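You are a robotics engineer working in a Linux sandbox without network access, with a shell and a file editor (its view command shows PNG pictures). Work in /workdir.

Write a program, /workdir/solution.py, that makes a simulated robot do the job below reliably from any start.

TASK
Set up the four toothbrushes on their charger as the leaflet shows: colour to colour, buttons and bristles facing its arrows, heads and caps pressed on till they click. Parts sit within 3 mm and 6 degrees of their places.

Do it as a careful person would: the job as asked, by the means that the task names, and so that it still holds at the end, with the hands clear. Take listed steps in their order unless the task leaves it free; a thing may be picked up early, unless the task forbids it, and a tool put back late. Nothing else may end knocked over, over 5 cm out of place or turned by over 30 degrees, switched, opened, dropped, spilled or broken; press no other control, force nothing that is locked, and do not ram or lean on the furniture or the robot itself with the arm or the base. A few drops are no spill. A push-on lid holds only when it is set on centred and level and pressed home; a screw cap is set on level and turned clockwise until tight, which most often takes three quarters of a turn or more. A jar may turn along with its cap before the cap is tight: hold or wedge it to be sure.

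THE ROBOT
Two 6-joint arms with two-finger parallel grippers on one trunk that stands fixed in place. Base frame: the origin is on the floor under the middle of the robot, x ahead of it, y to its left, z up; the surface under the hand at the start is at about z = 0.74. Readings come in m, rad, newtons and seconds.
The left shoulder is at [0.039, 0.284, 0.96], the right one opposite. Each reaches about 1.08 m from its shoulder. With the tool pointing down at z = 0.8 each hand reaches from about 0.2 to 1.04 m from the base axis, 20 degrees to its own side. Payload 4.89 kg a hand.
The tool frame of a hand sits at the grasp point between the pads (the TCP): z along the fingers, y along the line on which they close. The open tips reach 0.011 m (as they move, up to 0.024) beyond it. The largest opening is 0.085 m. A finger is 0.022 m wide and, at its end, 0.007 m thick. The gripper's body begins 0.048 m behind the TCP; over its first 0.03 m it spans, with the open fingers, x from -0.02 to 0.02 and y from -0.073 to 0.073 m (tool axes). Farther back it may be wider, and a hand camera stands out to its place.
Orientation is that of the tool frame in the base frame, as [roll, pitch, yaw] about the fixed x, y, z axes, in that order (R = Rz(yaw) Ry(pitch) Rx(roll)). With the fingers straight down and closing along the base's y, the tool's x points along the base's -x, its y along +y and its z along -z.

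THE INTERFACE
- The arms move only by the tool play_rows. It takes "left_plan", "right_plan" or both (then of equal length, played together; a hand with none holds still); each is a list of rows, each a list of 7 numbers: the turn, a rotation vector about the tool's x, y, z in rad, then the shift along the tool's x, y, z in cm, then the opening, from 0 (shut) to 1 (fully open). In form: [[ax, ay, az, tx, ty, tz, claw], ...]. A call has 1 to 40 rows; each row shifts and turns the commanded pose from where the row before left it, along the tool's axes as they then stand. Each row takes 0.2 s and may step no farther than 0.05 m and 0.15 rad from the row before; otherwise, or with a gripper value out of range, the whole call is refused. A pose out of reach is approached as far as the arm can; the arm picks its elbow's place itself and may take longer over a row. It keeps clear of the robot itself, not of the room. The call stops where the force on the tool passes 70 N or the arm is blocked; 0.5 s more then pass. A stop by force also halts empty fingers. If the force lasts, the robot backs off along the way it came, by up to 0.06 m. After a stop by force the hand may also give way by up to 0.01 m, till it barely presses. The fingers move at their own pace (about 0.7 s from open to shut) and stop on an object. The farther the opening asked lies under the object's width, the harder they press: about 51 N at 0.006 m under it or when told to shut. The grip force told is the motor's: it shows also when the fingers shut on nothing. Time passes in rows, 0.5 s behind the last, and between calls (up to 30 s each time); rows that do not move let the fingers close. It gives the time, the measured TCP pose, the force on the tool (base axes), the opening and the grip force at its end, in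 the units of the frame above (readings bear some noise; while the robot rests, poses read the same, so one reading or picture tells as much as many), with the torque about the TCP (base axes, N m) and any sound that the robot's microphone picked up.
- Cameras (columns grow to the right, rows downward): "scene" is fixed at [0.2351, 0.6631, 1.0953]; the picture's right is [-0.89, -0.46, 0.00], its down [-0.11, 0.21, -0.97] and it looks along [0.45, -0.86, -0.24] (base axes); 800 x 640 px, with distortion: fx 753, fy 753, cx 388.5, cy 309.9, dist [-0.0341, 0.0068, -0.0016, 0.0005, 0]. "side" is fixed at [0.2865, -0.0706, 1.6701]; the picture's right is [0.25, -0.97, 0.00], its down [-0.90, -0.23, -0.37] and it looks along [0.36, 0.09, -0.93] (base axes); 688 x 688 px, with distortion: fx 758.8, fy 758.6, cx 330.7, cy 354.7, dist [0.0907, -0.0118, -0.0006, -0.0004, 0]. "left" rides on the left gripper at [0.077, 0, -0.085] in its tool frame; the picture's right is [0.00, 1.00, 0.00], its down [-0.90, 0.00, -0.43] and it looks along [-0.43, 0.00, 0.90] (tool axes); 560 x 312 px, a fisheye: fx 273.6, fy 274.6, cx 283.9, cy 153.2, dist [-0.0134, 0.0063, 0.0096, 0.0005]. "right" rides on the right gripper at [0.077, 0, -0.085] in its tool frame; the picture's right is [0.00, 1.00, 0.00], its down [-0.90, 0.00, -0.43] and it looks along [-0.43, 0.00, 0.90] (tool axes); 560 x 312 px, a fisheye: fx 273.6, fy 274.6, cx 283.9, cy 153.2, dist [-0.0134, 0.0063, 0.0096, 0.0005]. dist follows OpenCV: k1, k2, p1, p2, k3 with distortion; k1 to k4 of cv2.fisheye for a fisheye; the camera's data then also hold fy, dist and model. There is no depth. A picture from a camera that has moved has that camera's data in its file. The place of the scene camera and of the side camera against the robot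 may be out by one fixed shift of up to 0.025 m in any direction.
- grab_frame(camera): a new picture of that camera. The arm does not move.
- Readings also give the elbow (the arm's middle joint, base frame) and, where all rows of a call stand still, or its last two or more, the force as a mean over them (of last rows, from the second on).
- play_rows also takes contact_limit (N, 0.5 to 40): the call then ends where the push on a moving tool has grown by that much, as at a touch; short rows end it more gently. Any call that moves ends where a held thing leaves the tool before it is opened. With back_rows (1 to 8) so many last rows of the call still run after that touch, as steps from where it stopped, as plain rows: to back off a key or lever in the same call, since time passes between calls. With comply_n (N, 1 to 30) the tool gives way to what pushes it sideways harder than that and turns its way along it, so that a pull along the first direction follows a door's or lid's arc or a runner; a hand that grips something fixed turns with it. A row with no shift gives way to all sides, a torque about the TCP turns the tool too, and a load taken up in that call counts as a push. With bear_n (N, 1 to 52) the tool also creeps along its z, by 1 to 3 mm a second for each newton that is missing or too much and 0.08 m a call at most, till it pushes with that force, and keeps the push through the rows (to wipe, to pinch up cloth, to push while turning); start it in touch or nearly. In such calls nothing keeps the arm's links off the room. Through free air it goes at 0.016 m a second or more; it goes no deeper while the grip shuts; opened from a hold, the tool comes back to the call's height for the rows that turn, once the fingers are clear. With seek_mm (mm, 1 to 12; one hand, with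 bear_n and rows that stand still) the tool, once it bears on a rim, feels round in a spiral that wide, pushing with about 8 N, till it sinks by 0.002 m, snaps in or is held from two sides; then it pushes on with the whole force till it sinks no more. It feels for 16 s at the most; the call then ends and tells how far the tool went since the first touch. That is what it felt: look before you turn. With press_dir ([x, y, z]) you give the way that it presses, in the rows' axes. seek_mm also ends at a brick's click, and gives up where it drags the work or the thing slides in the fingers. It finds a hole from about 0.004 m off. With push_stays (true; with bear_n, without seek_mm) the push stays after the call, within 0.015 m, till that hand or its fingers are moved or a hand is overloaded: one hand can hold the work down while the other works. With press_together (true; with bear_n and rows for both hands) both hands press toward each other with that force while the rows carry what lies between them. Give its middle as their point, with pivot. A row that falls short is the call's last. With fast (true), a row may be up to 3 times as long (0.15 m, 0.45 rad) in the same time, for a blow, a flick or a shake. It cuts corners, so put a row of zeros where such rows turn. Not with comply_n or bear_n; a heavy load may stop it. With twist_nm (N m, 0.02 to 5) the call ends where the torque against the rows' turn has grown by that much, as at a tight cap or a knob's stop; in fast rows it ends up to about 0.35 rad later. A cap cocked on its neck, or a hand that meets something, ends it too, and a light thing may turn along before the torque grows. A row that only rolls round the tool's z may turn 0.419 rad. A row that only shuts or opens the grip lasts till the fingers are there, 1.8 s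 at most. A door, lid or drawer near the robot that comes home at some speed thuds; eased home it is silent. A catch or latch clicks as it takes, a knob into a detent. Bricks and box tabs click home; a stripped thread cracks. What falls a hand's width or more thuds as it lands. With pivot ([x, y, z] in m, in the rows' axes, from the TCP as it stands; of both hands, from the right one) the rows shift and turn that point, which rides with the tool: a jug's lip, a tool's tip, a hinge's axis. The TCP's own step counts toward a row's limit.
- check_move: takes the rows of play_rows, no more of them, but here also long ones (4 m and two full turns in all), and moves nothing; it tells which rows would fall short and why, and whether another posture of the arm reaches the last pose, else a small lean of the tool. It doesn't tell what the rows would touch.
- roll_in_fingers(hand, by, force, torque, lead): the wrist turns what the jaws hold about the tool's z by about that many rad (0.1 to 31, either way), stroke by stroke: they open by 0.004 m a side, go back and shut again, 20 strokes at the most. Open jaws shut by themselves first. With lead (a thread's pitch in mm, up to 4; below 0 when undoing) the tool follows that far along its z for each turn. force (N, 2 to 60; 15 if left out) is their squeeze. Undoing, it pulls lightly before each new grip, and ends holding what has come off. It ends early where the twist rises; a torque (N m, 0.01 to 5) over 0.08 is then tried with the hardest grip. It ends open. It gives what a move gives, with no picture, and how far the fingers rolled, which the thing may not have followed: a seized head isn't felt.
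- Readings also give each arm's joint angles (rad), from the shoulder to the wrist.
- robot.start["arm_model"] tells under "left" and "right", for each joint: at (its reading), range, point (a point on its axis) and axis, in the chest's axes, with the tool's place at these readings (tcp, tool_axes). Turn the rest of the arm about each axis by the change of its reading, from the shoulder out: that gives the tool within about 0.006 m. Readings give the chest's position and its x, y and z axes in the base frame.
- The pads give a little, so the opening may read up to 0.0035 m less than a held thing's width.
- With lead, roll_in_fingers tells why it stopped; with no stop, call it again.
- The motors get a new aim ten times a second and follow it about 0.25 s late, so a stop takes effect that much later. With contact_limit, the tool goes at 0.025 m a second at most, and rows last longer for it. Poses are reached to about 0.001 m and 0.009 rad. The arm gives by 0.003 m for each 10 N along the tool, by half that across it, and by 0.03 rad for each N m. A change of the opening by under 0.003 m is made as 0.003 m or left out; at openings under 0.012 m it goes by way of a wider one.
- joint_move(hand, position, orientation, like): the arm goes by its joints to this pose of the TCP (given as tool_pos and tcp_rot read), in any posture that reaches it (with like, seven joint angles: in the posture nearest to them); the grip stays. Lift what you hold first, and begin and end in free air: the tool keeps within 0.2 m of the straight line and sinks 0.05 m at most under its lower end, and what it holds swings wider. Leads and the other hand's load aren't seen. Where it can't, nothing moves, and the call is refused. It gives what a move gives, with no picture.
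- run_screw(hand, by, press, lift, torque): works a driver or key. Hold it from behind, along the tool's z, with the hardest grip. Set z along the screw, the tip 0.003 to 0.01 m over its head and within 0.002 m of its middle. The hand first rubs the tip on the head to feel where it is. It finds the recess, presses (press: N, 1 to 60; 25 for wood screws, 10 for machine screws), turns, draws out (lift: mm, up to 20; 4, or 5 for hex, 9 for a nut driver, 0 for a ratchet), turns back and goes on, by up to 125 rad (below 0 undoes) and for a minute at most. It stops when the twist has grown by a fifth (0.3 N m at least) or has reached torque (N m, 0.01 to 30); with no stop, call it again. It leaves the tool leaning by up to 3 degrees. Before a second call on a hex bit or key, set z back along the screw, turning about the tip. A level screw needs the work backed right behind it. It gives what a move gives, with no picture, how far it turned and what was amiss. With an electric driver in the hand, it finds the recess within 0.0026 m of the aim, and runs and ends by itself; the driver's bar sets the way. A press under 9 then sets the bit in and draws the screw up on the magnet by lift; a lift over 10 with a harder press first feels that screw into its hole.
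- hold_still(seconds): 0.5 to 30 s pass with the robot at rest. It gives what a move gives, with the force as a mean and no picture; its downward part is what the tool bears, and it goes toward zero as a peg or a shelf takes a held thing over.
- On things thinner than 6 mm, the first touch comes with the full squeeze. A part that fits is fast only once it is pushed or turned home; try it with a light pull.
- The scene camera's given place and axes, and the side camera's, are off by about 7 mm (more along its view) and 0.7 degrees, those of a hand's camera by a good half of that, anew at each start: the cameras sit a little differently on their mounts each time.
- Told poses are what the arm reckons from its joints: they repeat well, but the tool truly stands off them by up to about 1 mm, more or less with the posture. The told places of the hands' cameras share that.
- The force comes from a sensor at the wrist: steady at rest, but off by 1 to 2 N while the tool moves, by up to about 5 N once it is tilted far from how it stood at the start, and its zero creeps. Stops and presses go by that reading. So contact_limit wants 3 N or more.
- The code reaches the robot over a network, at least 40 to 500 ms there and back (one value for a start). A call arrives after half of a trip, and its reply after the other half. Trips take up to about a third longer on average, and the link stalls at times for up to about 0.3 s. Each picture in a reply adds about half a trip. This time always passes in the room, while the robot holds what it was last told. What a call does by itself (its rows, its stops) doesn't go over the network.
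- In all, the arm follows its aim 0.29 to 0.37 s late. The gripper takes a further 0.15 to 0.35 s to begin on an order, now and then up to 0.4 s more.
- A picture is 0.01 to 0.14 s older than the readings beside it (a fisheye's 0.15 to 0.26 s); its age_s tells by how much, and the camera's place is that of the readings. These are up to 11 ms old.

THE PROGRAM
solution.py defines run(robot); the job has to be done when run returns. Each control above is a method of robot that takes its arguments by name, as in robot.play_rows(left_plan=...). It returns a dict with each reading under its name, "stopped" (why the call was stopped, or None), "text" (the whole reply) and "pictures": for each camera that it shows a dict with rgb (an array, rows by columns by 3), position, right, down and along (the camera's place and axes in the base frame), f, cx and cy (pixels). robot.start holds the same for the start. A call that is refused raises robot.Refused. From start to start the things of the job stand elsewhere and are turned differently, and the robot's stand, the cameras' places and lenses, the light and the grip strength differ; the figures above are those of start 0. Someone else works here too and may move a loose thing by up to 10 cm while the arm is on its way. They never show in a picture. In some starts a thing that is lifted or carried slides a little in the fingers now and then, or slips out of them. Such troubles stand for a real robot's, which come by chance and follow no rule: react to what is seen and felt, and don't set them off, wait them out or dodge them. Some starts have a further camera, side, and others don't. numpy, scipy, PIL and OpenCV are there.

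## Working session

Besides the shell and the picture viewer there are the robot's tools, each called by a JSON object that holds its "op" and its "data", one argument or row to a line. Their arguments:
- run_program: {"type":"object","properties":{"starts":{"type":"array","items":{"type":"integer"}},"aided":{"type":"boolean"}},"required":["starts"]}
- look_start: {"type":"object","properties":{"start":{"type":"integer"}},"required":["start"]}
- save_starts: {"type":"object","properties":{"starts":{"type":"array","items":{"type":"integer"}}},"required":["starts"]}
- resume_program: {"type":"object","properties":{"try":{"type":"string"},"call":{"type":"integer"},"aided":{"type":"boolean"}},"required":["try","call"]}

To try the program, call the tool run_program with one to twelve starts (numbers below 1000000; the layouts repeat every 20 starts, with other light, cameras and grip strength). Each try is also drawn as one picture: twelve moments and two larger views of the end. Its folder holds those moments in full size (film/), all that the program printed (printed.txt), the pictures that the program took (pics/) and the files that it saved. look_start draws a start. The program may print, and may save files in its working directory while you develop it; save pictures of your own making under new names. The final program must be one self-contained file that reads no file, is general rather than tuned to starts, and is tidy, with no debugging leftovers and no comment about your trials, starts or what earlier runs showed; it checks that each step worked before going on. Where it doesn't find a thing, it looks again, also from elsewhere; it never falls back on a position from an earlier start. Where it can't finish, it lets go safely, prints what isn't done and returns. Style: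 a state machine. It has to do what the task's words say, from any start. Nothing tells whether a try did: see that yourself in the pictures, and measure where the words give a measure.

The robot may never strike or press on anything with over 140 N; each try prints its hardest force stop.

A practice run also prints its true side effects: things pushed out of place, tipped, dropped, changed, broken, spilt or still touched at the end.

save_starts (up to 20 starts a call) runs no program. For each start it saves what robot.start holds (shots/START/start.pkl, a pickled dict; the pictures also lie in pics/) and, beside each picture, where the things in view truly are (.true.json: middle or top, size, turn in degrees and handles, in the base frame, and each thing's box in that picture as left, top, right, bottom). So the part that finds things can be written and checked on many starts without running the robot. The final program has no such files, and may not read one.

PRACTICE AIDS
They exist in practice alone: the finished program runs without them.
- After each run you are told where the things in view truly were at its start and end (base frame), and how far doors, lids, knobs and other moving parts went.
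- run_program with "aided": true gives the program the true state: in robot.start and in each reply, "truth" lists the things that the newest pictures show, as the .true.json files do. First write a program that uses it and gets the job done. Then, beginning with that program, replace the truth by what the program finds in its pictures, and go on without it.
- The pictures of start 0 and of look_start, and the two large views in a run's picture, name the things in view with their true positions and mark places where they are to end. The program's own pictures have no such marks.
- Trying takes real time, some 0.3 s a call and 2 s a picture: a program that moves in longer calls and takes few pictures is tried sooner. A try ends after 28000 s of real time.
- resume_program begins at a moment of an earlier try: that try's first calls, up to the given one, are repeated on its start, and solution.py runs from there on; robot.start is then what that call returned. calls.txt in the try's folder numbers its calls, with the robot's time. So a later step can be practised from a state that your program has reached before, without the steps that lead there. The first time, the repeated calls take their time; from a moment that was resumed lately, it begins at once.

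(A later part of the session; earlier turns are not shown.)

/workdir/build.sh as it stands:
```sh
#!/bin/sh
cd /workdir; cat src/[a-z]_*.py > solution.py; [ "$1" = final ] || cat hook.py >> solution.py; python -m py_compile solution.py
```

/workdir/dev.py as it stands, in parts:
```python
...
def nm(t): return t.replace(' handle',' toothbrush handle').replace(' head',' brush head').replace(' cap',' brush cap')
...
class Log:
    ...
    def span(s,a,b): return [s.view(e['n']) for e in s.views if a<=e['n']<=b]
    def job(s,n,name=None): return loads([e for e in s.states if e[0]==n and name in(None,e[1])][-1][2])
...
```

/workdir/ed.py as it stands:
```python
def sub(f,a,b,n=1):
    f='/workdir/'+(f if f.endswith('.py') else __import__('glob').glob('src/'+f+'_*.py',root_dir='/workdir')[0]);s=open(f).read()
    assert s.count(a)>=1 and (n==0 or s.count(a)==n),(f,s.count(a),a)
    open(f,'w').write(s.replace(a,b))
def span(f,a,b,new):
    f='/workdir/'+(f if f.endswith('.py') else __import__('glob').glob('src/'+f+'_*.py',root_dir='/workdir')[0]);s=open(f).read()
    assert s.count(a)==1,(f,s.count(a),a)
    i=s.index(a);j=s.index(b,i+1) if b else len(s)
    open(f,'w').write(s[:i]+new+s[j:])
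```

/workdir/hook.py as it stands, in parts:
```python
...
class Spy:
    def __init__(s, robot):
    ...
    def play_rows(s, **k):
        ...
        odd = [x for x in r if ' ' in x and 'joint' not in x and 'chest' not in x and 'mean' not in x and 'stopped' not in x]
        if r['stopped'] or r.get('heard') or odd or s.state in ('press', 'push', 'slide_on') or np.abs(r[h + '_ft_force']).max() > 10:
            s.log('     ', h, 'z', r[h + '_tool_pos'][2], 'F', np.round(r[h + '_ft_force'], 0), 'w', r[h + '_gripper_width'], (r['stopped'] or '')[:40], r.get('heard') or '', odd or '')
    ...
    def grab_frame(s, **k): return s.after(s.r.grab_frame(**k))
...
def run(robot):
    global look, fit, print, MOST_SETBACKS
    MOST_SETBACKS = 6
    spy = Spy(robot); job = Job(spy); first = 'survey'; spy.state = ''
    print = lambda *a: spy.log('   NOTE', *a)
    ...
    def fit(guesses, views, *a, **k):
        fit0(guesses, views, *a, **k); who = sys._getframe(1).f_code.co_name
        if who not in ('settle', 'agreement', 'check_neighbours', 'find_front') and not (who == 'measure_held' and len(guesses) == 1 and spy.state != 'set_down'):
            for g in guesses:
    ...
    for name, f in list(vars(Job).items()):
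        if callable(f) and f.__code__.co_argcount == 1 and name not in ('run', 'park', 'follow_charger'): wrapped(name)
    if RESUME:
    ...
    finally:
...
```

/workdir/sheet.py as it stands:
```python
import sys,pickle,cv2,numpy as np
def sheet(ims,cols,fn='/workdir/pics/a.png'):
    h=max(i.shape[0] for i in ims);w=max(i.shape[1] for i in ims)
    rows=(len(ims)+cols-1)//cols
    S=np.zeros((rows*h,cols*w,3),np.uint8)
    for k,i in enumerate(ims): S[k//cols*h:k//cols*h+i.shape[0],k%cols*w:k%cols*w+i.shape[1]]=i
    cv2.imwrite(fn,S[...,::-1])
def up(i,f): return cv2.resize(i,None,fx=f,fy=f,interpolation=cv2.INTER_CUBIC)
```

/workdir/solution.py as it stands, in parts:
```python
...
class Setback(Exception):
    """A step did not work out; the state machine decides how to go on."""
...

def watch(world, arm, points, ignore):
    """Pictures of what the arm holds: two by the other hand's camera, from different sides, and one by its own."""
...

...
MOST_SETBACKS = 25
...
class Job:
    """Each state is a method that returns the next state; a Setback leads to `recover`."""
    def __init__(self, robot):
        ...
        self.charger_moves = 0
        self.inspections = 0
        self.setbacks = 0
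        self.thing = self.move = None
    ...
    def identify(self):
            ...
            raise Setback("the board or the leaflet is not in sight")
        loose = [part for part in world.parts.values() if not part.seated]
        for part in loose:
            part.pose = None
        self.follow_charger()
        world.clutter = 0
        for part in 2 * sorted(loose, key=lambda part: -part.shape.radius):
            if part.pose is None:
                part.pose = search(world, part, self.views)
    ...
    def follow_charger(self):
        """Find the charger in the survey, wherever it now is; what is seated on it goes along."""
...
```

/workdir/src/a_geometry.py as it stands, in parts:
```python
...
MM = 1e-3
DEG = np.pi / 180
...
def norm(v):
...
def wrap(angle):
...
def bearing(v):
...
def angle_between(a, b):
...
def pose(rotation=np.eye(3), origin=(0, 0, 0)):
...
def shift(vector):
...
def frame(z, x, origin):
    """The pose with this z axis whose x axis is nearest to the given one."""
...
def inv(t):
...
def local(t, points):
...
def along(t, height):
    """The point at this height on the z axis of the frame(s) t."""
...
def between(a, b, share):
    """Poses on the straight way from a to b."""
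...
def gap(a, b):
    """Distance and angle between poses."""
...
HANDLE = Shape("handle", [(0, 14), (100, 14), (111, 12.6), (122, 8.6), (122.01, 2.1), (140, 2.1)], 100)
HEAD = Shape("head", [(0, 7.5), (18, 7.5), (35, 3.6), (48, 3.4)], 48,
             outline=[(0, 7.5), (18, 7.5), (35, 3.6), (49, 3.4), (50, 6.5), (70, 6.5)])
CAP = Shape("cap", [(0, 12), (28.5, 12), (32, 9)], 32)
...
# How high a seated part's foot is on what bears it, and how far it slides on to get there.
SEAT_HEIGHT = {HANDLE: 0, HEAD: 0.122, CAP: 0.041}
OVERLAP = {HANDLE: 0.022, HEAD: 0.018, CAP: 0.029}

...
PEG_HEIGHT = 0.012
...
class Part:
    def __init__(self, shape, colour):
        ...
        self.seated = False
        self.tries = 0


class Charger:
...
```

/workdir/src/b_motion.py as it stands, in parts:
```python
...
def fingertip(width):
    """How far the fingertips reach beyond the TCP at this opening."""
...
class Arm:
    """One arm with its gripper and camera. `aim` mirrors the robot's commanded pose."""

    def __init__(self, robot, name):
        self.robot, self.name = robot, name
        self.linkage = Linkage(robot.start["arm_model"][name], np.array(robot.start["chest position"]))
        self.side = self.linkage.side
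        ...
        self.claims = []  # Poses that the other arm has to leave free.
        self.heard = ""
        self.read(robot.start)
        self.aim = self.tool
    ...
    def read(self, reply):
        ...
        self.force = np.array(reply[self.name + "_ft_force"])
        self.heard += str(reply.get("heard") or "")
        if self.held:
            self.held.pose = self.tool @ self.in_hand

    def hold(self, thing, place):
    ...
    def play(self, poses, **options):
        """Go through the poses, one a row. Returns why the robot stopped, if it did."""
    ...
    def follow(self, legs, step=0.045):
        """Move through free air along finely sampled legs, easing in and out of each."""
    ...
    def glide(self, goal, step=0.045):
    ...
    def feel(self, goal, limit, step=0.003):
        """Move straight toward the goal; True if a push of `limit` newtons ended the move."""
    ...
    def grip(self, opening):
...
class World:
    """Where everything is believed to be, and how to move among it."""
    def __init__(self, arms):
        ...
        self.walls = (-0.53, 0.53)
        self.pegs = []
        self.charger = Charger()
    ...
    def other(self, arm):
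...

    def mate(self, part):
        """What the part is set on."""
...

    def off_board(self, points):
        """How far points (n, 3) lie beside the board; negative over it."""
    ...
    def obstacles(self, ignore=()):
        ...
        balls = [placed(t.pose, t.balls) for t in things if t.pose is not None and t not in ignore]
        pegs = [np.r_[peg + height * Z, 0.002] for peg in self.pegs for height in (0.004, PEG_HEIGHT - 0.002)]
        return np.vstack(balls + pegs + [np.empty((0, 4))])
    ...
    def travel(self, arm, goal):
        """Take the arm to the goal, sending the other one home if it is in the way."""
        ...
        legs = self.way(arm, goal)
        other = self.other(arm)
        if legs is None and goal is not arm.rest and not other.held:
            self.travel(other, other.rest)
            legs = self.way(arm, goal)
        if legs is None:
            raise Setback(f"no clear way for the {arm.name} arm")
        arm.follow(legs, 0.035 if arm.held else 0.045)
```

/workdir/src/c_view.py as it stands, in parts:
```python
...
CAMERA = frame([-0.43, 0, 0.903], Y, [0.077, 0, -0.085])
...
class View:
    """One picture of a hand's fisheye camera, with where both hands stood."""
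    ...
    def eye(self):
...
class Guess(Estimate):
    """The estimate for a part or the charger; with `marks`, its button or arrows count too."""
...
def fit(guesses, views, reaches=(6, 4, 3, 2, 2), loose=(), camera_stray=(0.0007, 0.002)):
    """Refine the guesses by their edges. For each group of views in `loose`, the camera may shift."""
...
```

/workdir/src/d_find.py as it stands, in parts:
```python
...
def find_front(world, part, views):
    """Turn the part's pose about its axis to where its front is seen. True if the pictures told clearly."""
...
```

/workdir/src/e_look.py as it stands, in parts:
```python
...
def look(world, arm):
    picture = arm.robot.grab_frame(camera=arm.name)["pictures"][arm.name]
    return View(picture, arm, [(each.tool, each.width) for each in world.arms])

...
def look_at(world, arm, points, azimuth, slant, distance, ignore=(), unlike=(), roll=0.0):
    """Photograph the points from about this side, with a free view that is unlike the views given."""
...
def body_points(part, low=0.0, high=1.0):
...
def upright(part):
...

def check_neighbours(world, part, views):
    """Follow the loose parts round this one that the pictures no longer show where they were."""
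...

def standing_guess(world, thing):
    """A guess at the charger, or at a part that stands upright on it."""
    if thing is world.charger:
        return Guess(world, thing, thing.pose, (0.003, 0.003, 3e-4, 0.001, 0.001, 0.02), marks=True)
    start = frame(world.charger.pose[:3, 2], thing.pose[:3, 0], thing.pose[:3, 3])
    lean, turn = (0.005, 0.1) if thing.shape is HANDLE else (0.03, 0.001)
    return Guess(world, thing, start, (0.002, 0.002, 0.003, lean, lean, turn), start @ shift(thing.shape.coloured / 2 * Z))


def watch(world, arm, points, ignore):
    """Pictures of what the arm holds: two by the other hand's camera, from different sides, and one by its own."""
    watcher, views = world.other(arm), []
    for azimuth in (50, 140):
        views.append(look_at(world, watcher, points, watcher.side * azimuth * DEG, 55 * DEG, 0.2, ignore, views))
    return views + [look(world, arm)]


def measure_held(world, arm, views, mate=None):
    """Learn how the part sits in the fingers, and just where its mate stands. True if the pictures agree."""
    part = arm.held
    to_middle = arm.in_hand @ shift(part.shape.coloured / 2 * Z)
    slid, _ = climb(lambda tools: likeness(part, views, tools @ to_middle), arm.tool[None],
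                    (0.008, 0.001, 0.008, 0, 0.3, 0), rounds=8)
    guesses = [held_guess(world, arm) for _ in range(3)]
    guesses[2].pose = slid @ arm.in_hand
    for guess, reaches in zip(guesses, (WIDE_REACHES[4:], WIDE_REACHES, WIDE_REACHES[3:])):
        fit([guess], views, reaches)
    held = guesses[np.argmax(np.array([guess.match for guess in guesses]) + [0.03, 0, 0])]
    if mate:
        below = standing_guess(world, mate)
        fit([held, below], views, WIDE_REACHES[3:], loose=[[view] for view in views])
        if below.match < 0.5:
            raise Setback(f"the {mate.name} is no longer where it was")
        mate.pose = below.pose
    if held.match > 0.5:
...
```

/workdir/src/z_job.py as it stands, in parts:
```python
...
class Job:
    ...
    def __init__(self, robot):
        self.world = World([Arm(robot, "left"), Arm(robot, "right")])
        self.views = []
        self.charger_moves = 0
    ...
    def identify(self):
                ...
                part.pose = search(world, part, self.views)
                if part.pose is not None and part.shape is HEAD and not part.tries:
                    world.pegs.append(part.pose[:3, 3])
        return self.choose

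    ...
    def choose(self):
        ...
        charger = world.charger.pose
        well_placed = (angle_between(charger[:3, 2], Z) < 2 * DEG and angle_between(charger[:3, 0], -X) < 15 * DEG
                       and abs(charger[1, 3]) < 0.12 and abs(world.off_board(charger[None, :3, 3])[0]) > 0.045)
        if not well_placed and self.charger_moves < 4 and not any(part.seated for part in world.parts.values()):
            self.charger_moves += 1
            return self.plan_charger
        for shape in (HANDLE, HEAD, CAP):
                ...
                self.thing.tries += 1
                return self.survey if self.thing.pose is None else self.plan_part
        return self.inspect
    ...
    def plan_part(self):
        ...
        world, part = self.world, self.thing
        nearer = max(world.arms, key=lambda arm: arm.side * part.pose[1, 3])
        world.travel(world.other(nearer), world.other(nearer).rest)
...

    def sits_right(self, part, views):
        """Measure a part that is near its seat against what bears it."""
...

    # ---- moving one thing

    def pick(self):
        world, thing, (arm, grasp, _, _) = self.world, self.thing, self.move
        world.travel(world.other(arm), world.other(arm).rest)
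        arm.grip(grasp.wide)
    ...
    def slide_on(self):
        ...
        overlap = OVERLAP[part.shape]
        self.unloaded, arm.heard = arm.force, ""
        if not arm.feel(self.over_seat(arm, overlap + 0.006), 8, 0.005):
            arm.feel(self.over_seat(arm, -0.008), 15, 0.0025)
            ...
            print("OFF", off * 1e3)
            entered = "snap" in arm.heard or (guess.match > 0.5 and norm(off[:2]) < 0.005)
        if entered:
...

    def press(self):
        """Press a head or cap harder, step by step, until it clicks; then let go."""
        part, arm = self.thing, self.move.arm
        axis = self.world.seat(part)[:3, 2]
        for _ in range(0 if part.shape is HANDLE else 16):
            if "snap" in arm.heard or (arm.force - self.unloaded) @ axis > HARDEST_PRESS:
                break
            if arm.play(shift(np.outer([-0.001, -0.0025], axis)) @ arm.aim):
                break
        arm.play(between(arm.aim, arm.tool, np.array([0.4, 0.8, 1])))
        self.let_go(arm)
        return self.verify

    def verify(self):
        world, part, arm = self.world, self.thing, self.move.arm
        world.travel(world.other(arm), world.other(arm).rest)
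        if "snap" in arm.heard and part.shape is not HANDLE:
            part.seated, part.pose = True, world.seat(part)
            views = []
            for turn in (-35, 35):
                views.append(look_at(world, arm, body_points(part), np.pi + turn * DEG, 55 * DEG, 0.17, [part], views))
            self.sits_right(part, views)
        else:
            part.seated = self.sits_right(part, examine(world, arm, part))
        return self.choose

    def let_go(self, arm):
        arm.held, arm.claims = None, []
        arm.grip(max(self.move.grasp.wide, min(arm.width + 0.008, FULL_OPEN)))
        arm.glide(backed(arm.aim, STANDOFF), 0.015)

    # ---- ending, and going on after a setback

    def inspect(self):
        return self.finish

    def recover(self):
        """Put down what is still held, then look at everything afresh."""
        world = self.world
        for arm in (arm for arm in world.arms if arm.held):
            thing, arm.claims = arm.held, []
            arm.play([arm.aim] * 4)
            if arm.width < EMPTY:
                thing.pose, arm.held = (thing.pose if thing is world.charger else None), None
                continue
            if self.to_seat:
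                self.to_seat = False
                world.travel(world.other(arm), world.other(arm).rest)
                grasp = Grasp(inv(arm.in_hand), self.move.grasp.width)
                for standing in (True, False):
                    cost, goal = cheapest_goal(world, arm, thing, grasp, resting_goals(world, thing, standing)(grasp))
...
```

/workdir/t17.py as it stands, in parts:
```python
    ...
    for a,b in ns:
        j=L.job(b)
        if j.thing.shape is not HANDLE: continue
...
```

View /workdir/pics/a.png

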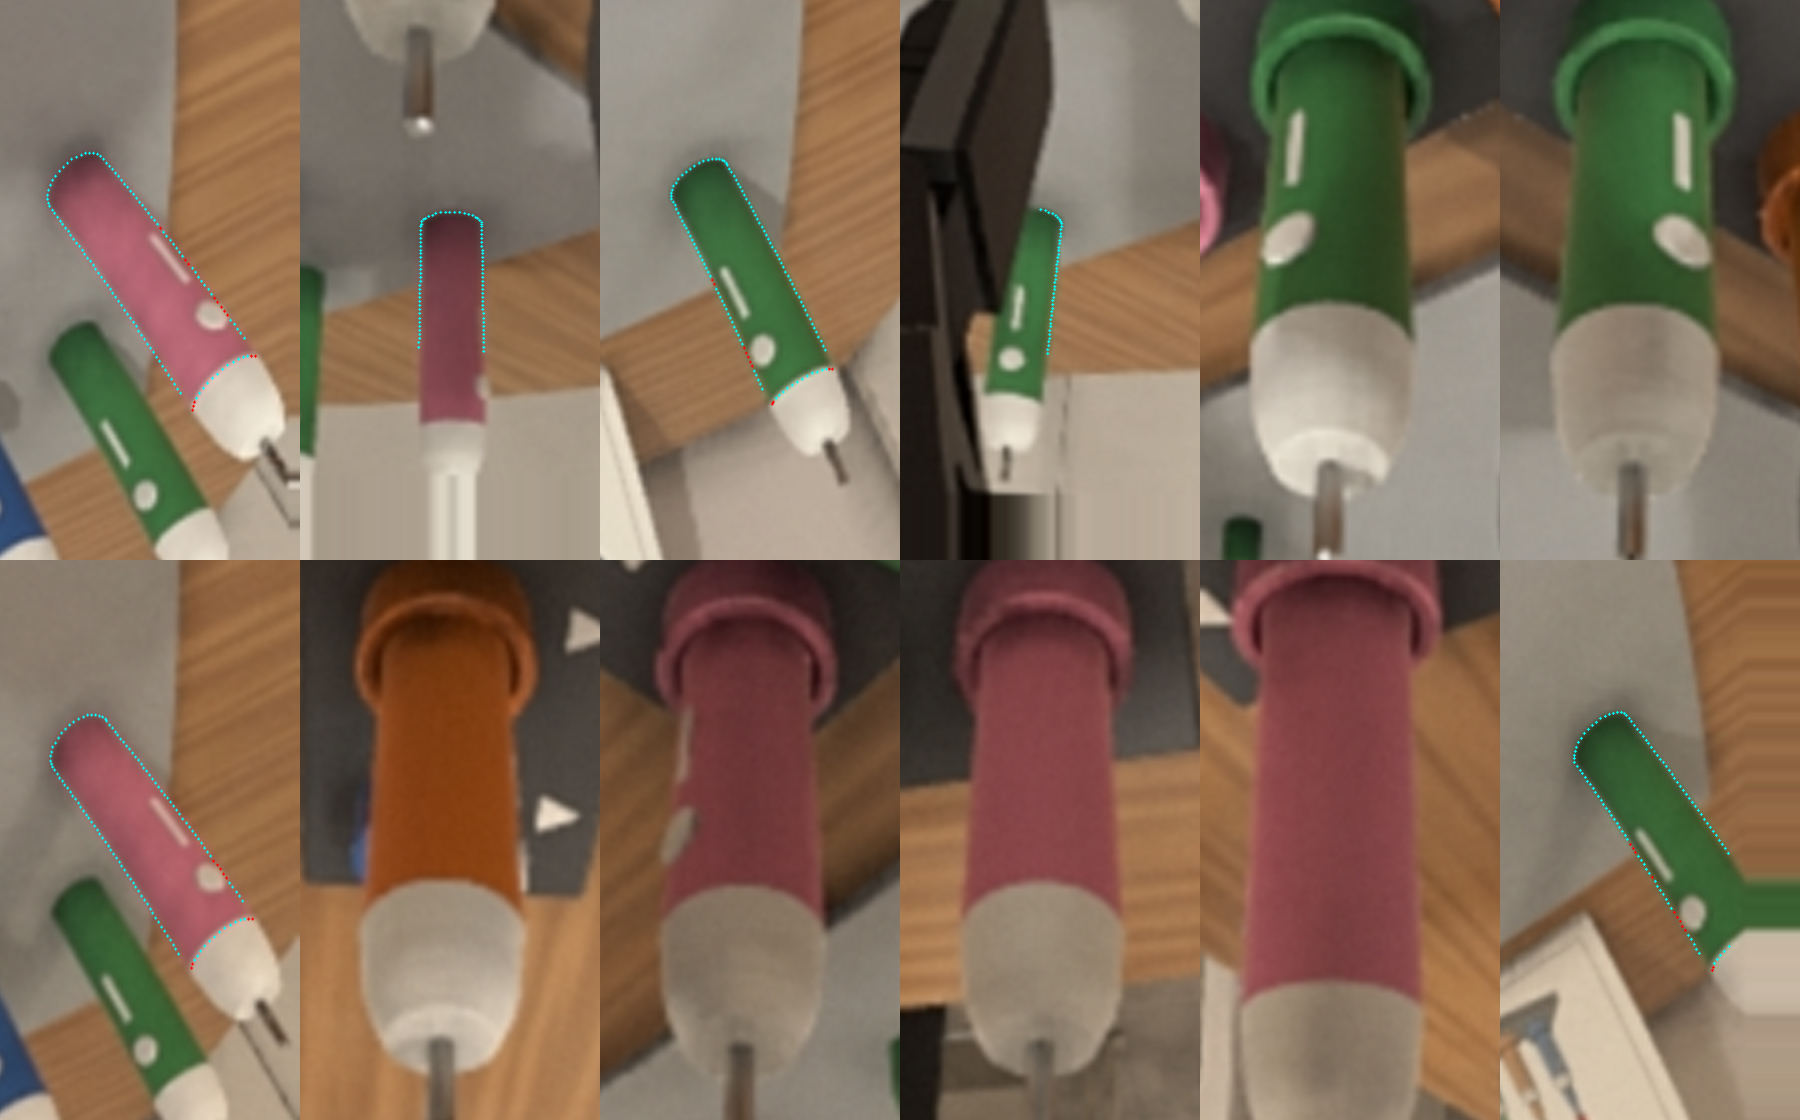

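```bash
cd /workdir && sed -i "s/j=L.job(b)/j=L.job(b,[e[1] for e in L.states if e[0]==b][0])/" t17.py && ./py t17.py
```

```text
009_start0 117 orange handle [-2.1, -1.9, -1.9] [(-33, 157, 245, -1.9), (52, 137, 222, -2.1)]
009_start0 207 blue handle [-2.3, -2.3, -2.1] [(-33, 138, 223, -2.0), (52, 156, 245, -2.3)]
009_start0 233 green handle [-0.4, -0.4, -0.4] [(-35, 138, 222, -1.4), (34, 137, 222, 0.7)]
009_start0 259 pink handle [-0.2, -0.4, -0.3] [(-35, 137, 222, -0.3), (109, 138, 223, -0.1)]
009_start1 235 orange handle [-1.6, -1.9, -1.7] [(-34, 159, 244, -1.7), (95, 139, 222, -1.7)]
009_start1 263 pink handle [-2.0, -2.0, -2.0] [(-54, 139, 222, -2.0), (166, 140, 221, -2.0), (-124, 155, 162, -2.0)]
009_start1 289 blue handle [1.1, 1.1, 0.9] [(-52, 141, 221, 1.2), (31, 139, 222, 0.7)]
009_start1 452 green handle [-1.6, -1.6, -1.6] [(-34, 140, 222, -1.6), (79, 90, 252, -1.6)]
009_start3 117 orange handle [1.6, 1.4, 1.5] [(-51, 142, 219, 1.5), (32, 161, 242, 1.4)]
009_start3 143 pink handle [-0.5, -0.5, -0.3] [(-34, 142, 218, -0.2), (95, 122, 196, -0.4)]
009_start3 169 blue handle [2.2, 2.0, 1.6] [(-52, 142, 220, 2.3), (32, 142, 221, 1.6)]
009_start3 195 green handle [-0.9, -0.8, -0.8] [(-34, 143, 219, -2.8), (35, 160, 242, 2.1)]
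009_start5 118 orange handle [-1.4, -1.4, -1.2] [(-33, 138, 215, -1.1), (98, 117, 193, -1.4)]
009_start5 150 pink handle [-0.1, -0.1, -0.1] [(-50, 137, 215, -0.1), (140, 119, 192, -0.1)]
009_start5 177 blue handle [-1.7, -1.6, -1.5] [(-34, 139, 217, -1.4), (50, 157, 240, -1.7)]
009_start5 203 green handle [0.3, -0.6, -0.6] [(-35, 156, 240, -0.6), (125, 118, 192, 0.0)]
008_start0 155 orange handle [-1.5, -1.4, -1.4] [(-33, 138, 221, -1.4), (65, 138, 221, -1.6)]
008_start0 183 pink handle [0.2, -0.1, -0.0] [(-36, 137, 224, 0.1), (108, 138, 221, 0.0)]
008_start2 219 orange handle [-0.6, -0.6, -0.6] [(-36, 163, 241, -0.6), (48, 144, 218, 0.5)]
008_start2 288 blue handle [1.3, 1.2, 1.3] [(-37, 145, 218, -1.0), (33, 181, 174, 2.5)]
008_start2 401 pink handle [0.3, 0.3, 0.2] [(-36, 144, 219, -0.3), (32, 145, 219, 0.8)]
008_start2 429 green handle [0.5, 0.5, 0.5] [(-34, 164, 240, -1.2), (34, 144, 218, 1.7)]
[1.24870181 1.18416725 1.11637881]
```

View /workdir/pics/a.png

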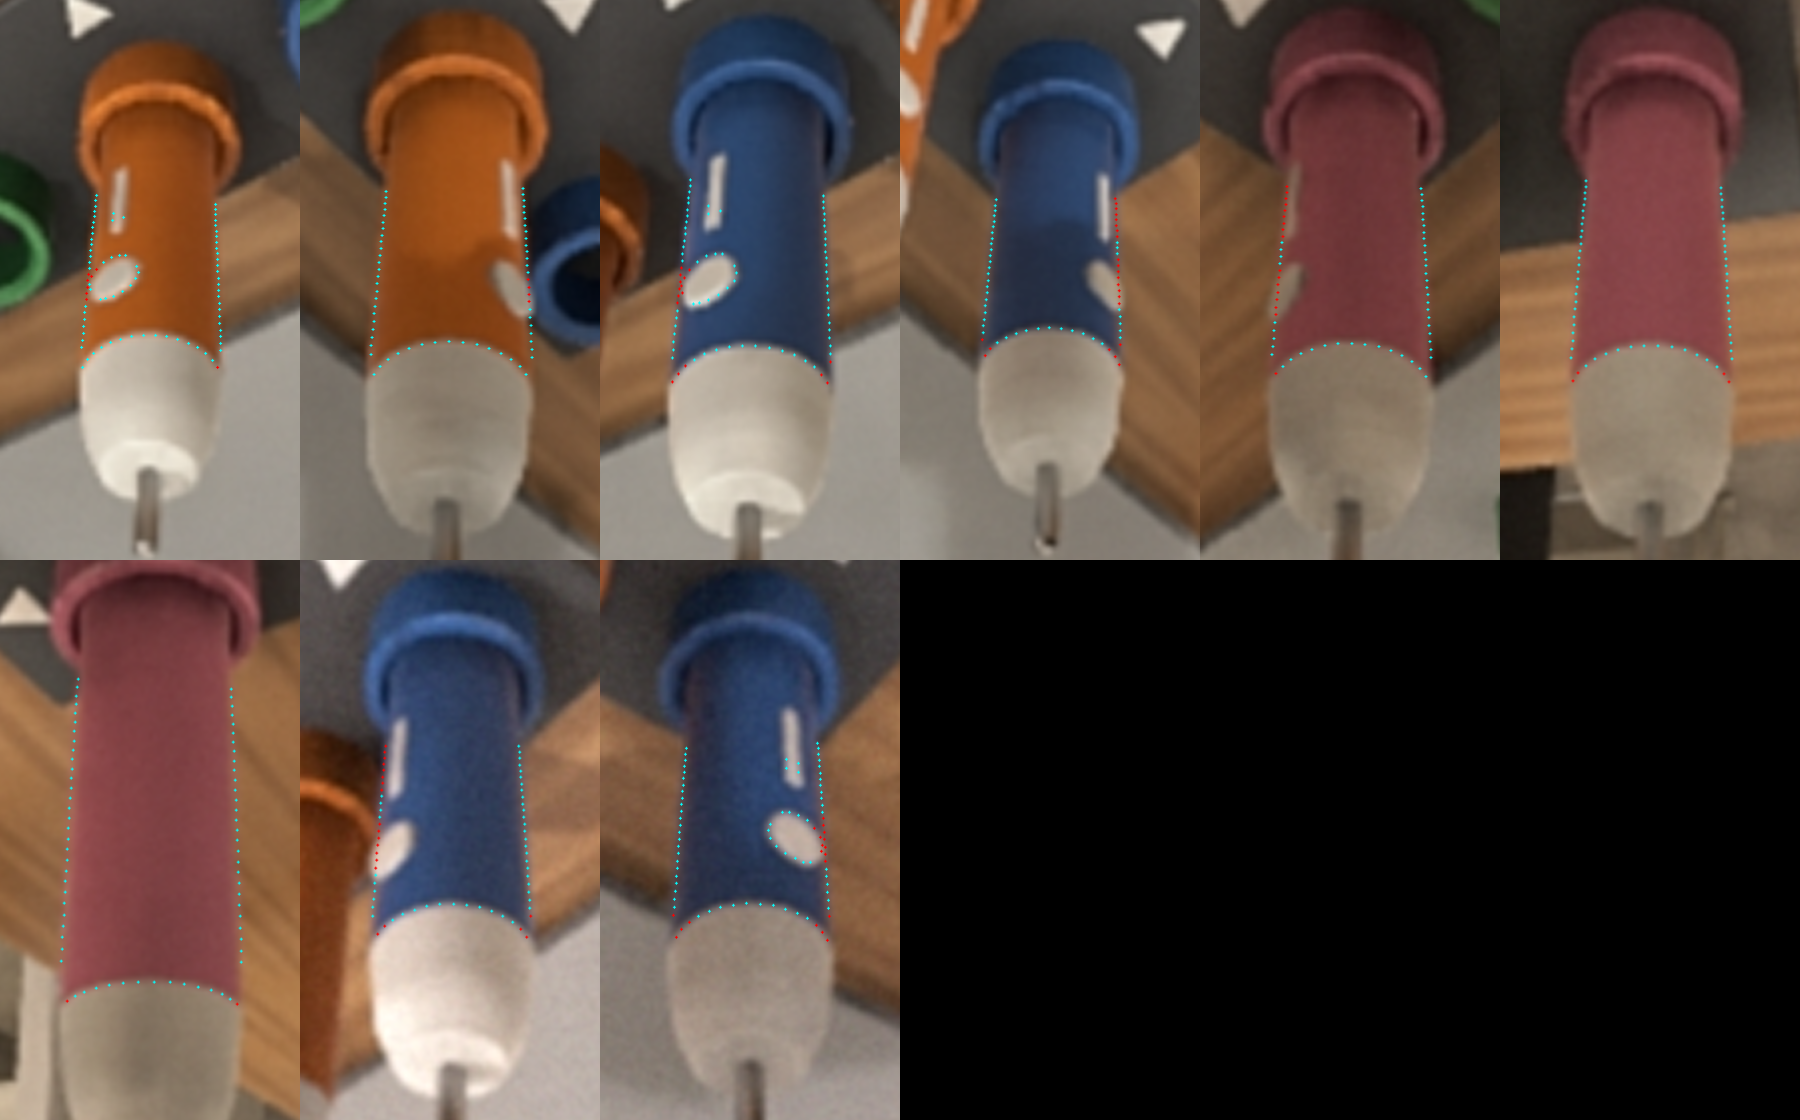

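```bash
cd /workdir && cat > t18.py <<'E'
from dev import *
import dev
D=[]
for run in ('009_start0','009_start1','009_start3','009_start5','008_start0','008_start2'):
    L=Log(run)
    ns=[(e[0],L.states[i+1][0],L.states[i+1][1]) for i,e in enumerate(L.states[:-1]) if e[1] in('verify','plan_part') and L.states[i+1][1]!='recover']
    for a,b,nx in ns:
        j=L.job(b,nx)
        if j.thing.shape is not HANDLE or not upright(j.thing): continue
        V=L.span(a,b);w=j.world;p=j.thing;T=V[-1].truth[nm(p.name)]['yaw']
        for v in V:
            az=bearing(local(p.pose,v.eye[None])[0])/DEG
            if abs(az)>41: continue
            row=[az]
            for bf,sf in ((15.5,14.4),(15.2,14.4),(15,14.4),(14.8,14.4),(15,14.1),(14.8,14.1),(14.5,14.1)):
                dev.BUTTON_FACE=bf*MM;dev.STRIPE_FACE=sf*MM
                g=standing_guess(w,p);g.marks=True;fit([g],[v]);row.append(wrap(bearing(g.pose[:3,0])+np.pi/2-T*DEG)/DEG)
            D.append(row)
D=np.array(D);print(len(D),D[:,1:].std(0).round(2),np.polyfit(D[:,0],D[:,1:],1).round(3))
print(D[abs(D[:,0])<20][:,1:].std(0).round(2),(abs(D[:,0])<20).sum(),abs(D[:,1:]).max(0).round(1))
# reachable frontal views
L=Log('009_start3');j=L.job(195,'choose');w=j.world;w.inland=L.inland
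dev.look=lambda w,a:(a.aim@CAMERA)[:3,3]
def fol(s,legs,step=0): s.aim=s.tool=legs[-1][-1]
Arm.follow=fol
c0=w.charger.pose.copy();H=[p for p in w.parts.values() if p.shape is HANDLE];P0=[p.pose.copy() for p in H]
for x in (0.38,0.46):
  for y in (-.16,0,.12):
    s=shift([x-c0[0,3],y-c0[1,3],0]);w.charger.pose=s@c0;o=[]
    for p,q in zip(H,P0): p.pose=s@q
    for p in H:
        r=[]
        for arm in w.arms:
            for a in w.arms: a.aim=a.tool=a.rest
            e=local(p.pose,look_at(w,arm,body_points(p,.4,1),np.pi,55*DEG,.17,[p])[None])[0];r.append(int(bearing(e)/DEG))
        o.append((round(p.pose[1,3],2),*r))
    print(x,o)
E
./py t18.py
```

```text
73 [1.06 1.07 1.09 1.11 1.07 1.1  1.1 ] [[ 0.03   0.032  0.032  0.034  0.029  0.03   0.032]
 [-0.028 -0.044 -0.035 -0.038  0.001 -0.004 -0.026]]
[0.84 0.81 0.81 0.8  0.91 0.91 0.84] 32 [3.5 3.5 3.5 3.5 3.5 3.5 3.5]
0.38 [(-0.07, 27, -32), (-0.13, -1, -31), (-0.19, -43, 1), (-0.25, -59, -44)]
0.38 [(0.09, 27, -32), (0.03, 28, -31), (-0.03, 30, -28), (-0.09, 30, -29)]
0.38 [(0.21, -2, 57), (0.15, 28, -1), (0.09, 30, -28), (0.03, 30, -29)]
0.46 [(-0.07, 12, -17), (-0.13, -1, -1), (-0.19, -28, 1), (-0.25, -44, 0)]
0.46 [(0.09, -2, -17), (0.03, 13, -16), (-0.03, 15, -13), (-0.09, 15, 45)]
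0.46 [(0.21, -2, 27), (0.15, -1, -1), (0.09, 1, -13), (0.03, 15, 30)]
```

```bash
cd /workdir && cat > /tmp/e.py <<'E'
import sys; sys.path.insert(0,'/workdir')
from ed import *
sub('a','CAP: 0.041}','CAP: 0.042}')
sub('a','CAP: 0.029}','CAP: 0.028}')
sub('a','''        self.tries = 0
''','''        self.tries = 0
        self.tamps = 0
''')
sub('b','''    def __init__(self, robot, name):
        self.robot, self.name = robot, name
''','''    def __init__(self, robot, name, sounds):
        self.robot, self.name, self.sounds = robot, name, sounds
''')
sub('b','''        self.heard = ""
''','')
sub('b','''        self.heard += str(reply.get("heard") or "")
        if self.held:
            self.held.pose = self.tool @ self.in_hand
''','''        self.listen(reply)
        if self.held:
            self.held.pose = self.tool @ self.in_hand

    def listen(self, reply):
        self.sounds.append(str(reply.get("heard")))
''')
sub('b','self.pegs = []','self.pegs = {}  # Where each head first stood.')
sub('b','''        pegs = [np.r_[peg + height * Z, 0.002] for peg in self.pegs for height in (0.004, PEG_HEIGHT - 0.002)]''',
'''        pegs = [np.r_[peg + height * Z, 0.002] for peg in self.pegs.values() for height in (0.004, PEG_HEIGHT - 0.002)]''')
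sub('b','''    def mate(self, part):''','''    def nearer(self, thing):
        return max(self.arms, key=lambda arm: arm.side * thing.pose[1, 3])

    def mate(self, part):''')
sub('b','''    def off_board(self, points):''','''    def off_seat(self, part):
        """How far the part is beside and above its seat, how far it leans from it, and how far it is turned."""
        off = inv(self.seat(part)) @ part.pose
        return norm(off[:2, 3]), off[2, 3], angle_between(off[:3, 2], Z), abs(bearing(off[:3, 0]))

    def off_board(self, points):''')
sub('b','''        arm.follow(legs, 0.035 if arm.held else 0.045)
''','''        arm.follow(legs, 0.035 if arm.held else 0.045)

    def make_room_for(self, arm):
        self.travel(self.other(arm), self.other(arm).rest)
''')
sub('b','''        other = self.other(arm)
        if legs is None and goal is not arm.rest and not other.held:
            self.travel(other, other.rest)
''','''        if legs is None and goal is not arm.rest and not self.other(arm).held:
            self.make_room_for(arm)
''')
sub('z','world.travel(world.other(arm), world.other(arm).rest)','world.make_room_for(arm)',0)
sub('e','''    picture = arm.robot.grab_frame(camera=arm.name)["pictures"][arm.name]
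    return View(picture, arm,''','''    reply = arm.robot.grab_frame(camera=arm.name)
    arm.listen(reply)
    return View(reply["pictures"][arm.name], arm,''')
span('e','def standing_guess','def watch','''def standing_guess(world, thing):
    """A guess at the charger, or at a part that stands upright on it."""
    if thing is world.charger:
        return Guess(world, thing, thing.pose, (0.003, 0.003, 3e-4, 0.001, 0.001, 0.02), marks=True)
    start = frame(world.charger.pose[:3, 2], thing.pose[:3, 0], thing.pose[:3, 3])
    if thing.seated:
        start[2, 3] = world.seat(thing)[2, 3]
    lean, turn = (0.005, 0.1) if thing.shape is HANDLE else (0.03, 0.001)
    stray = (0.002, 0.002, 1e-4 if thing.seated else 0.003, lean, lean, turn)
    return Guess(world, thing, start, stray, start @ shift(thing.shape.coloured / 2 * Z), marks=True)


def look_from_front(world, parts, distance):
    """A picture of each part by each camera, from the side that the charger's arrows point to."""
    views = []
    for arm in sorted(world.arms, key=lambda arm: gap(arm.aim, parts[0].pose)[0]):
        world.make_room_for(arm)
        azimuth = bearing(world.charger.pose[:3, 0]) + arm.side * 20 * DEG
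        views += [look_at(world, arm, body_points(part), azimuth, 50 * DEG, distance, [part]) for part in parts]
    return views


def measure_seated(world, part):
    """Measure a part that has been set on against what bears it. True if both show as expected."""
    views, mate = look_from_front(world, [part], 0.17), world.mate(part)
    above, below = standing_guess(world, part), standing_guess(world, mate)
    fit([above, below], views, loose=[[view] for view in views])
    if min(above.match, below.match) < 0.55:
        return False
    part.pose, mate.pose = above.pose, below.pose
    return part.shape is not HANDLE or find_front(world, part, views)


''')
sub('z','''        self.world = World([Arm(robot, "left"), Arm(robot, "right")])
''','''        self.sounds = []
        self.world = World([Arm(robot, name, self.sounds) for name in ("left", "right")])
''')
sub('z','''                if part.pose is not None and part.shape is HEAD and not part.tries:
                    world.pegs.append(part.pose[:3, 3])
''','''                if part.pose is not None and part.shape is HEAD and upright(part):
                    world.pegs.setdefault(part, part.pose[:3, 3])
''')
span('z','        well_placed = (angle','            self.charger_moves += 1','''        well_placed = (angle_between(charger[:3, 2], Z) < 2 * DEG and angle_between(charger[:3, 0], -X) < 15 * DEG
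                       and abs(world.off_board(charger[None, :3, 3])[0]) > 0.04
                       and abs(charger[1, 3]) < (0.3 if self.charger_moves else 0.12))
        if not well_placed and self.charger_moves < MOST_TRIES and not any(p.seated for p in world.parts.values()):
''')
span('z','        nearer = max(world.arms','        check_neighbours(','''        world.make_room_for(world.nearer(part))
        views = examine(world, world.nearer(part), part)
        beside, above, lean, turn = world.off_seat(part)
        if beside < 0.005 and abs(above) < OVERLAP[part.shape] - 0.003 and lean < 12 * DEG:
            if self.sits_right(part):
                return self.choose
            if part.tamps < 2 and (part.shape is CAP or part.shape is HEAD and turn < 20 * DEG):
                return self.tamp
''')
span('z','    def sits_right','    # ---- moving one thing','''    def sits_right(self, part):
        """Look whether the part is on its seat. A head or cap must also have clicked, or have been tamped."""
        if measure_seated(self.world, part):
            beside, above, lean, turn = self.world.off_seat(part)
            in_place = np.hypot(beside, above) < 0.0025 and lean < 5 * DEG
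            part.seated |= in_place and (turn < 3.2 * DEG if part.shape is HANDLE else part.tamps > 0)
        return part.seated

    def clicked(self):
        return any("snap" in sound for sound in self.sounds)

''')
sub('z','''        self.unloaded, arm.heard = arm.force, ""
''','''        self.unloaded = arm.force
        self.sounds.clear()
''')
sub('z','''"snap" in arm.heard or (guess''','''self.clicked() or (guess''')
span('z','    def press(self):','    def let_go','''    def press(self):
        arm = self.move.arm
        self.push_home(arm, self.thing)
        self.let_go(arm)
        return self.verify

    def tamp(self):
        """Press a head or cap that has not clicked from above, with shut fingertips."""
        world, part = self.world, self.thing
        arm, seat = world.nearer(part), world.seat(part)
        part.tamps += 1
        tool = backed(frame(-seat[:3, 2], seat[:3, 0], along(part.pose, part.shape.length)), fingertip(0))
        world.make_room_for(arm)
        arm.grip(0)
        world.travel(arm, backed(tool, STANDOFF))
        self.unloaded = arm.force
        self.sounds.clear()
        arm.feel(backed(tool, -world.off_seat(part)[1] - 0.008), 15, 0.0025)
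        self.push_home(arm, part)
        arm.glide(backed(tool, STANDOFF), 0.015)
        return self.verify

    def push_home(self, arm, part):
        """Press a head or cap harder, step by step, until it clicks; then ease off."""
        axis = self.world.seat(part)[:3, 2]
        for _ in range(0 if part.shape is HANDLE else 16):
            if self.clicked() or (arm.force - self.unloaded) @ axis > HARDEST_PRESS:
                break
            if arm.play(shift(np.outer([-0.001, -0.0025], axis)) @ arm.aim):
                break
        arm.play(between(arm.aim, arm.tool, np.array([0.4, 0.8, 1])))

    def verify(self):
        part = self.thing
        if self.clicked() and part.shape is not HANDLE:
            part.seated, part.pose = True, self.world.seat(part)
        return self.choose if self.sits_right(part) else self.plan_again

''')
span('z','    def inspect(self):','    def recover','''    def inspect(self):
        """Look the set over; whatever is no longer on its seat is taken up again."""
        world = self.world
        seated = [part for part in world.parts.values() if part.seated]
        self.inspections += 1
        if not seated or self.inspections > 3:
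            return self.finish
        views = look_from_front(world, [part for part in seated if part.shape is HEAD] or seated, 0.22)
        for part in seated:
            guess = standing_guess(world, part)
            fit([guess], views)
            part.seated = world.mate(part).seated and np.any(guess.matches > 0.6)
            if not part.seated:
                print(f"inspect: the {part.name} does not show on its seat")
        return self.finish if all(part.seated for part in seated) else self.survey

''')
sub('hook.py',"('press', 'push', 'slide_on')","('press', 'tamp', 'slide_on')")
sub('hook.py',"('run', 'park', 'follow_charger')","('run', 'park', 'follow_charger', 'clicked')")
E
python /tmp/e.py && ./build.sh && grep -n "heard" src/*.py; ./py -c "
from dev import *
L=Log('009_start1');t=L.views[-1]['truth']
for k,v in t.items():
    if 'pink' in k or 'charger' in k: print(k,v['centre'],v['yaw'],v['tilt'])
"
```

```text
src/b_motion.py:152:        self.sounds.append(str(reply.get("heard")))
family charger [0.475, -0.16, 0.759] -90.0 0
pink toothbrush handle [0.481, -0.251, 0.826] -85.0 0
pink brush head [0.481, -0.251, 0.913] -90.0 0
pink brush cap [0.481, -0.251, 0.936] 4.0 0
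```

```bash
cd /workdir && cat > /tmp/e.py <<'E'
import sys; sys.path.insert(0,'/workdir')
from ed import *
sub('z','''        loose = [part for part in world.parts.values() if not part.seated]
        for part in loose:
            part.pose = None
        self.follow_charger()
        world.clutter = 0
        for part in 2 * sorted(loose, key=lambda part: -part.shape.radius):
''','''        for part in world.parts.values():
            part.pose = part.pose if part.seated else None
        self.follow_charger()
        check_seated(world, self.views)
        world.clutter = 0
        for part in 2 * sorted(world.parts.values(), key=lambda part: -part.shape.radius):
''')
span('z','    def inspect(self):','    def recover','''    def inspect(self):
        """Look the set over; whatever has left its seat is taken up again."""
        heads = [part for part in self.world.parts.values() if part.seated and part.shape is HEAD]
        if heads and not check_seated(self.world, look_from_front(self.world, heads, 0.22)):
            raise Setback("the set has come apart")
        return self.finish

''')
sub('z','''        self.inspections = 0
''','')
sub('e','''def watch(''','''def check_seated(world, views):
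    """Count a part as lost if the pictures show its seat empty. True if none is."""
    seated = [part for part in world.parts.values() if part.seated]
    for part in seated:
        part.seated = world.mate(part).seated
        if part.seated:
            guess = standing_guess(world, part)
            fit([guess], views)
            part.seated = np.any(guess.matches > 0.5) or np.sum(guess.matches < 0.25) < 2
        if not part.seated:
            part.pose = None
    return all(part.seated for part in seated)


def watch(''')
sub('hook.py',"'check_neighbours', 'find_front')","'check_neighbours', 'find_front') and not (who == 'check_seated' and spy.state != 'inspect')")
sub('hook.py','''    MOST_SETBACKS = 6
''','''    MOST_SETBACKS = 10
''')
E
python /tmp/e.py && ./build.sh && cat >> solution.py <<'E'
_ph = Job.push_home
_feel = Arm.feel
def feel(self, goal, limit, step=0.003):
    return _feel(self, goal, 4 if limit == 15 and self.held else limit, step)
Arm.feel = feel
def push_home(self, arm, part):
    global HARDEST_PRESS
    HARDEST_PRESS = -5 if arm.held else 54
    _ph(self, arm, part)
Job.push_home = push_home
E
echo ok
```

```text
ok
```

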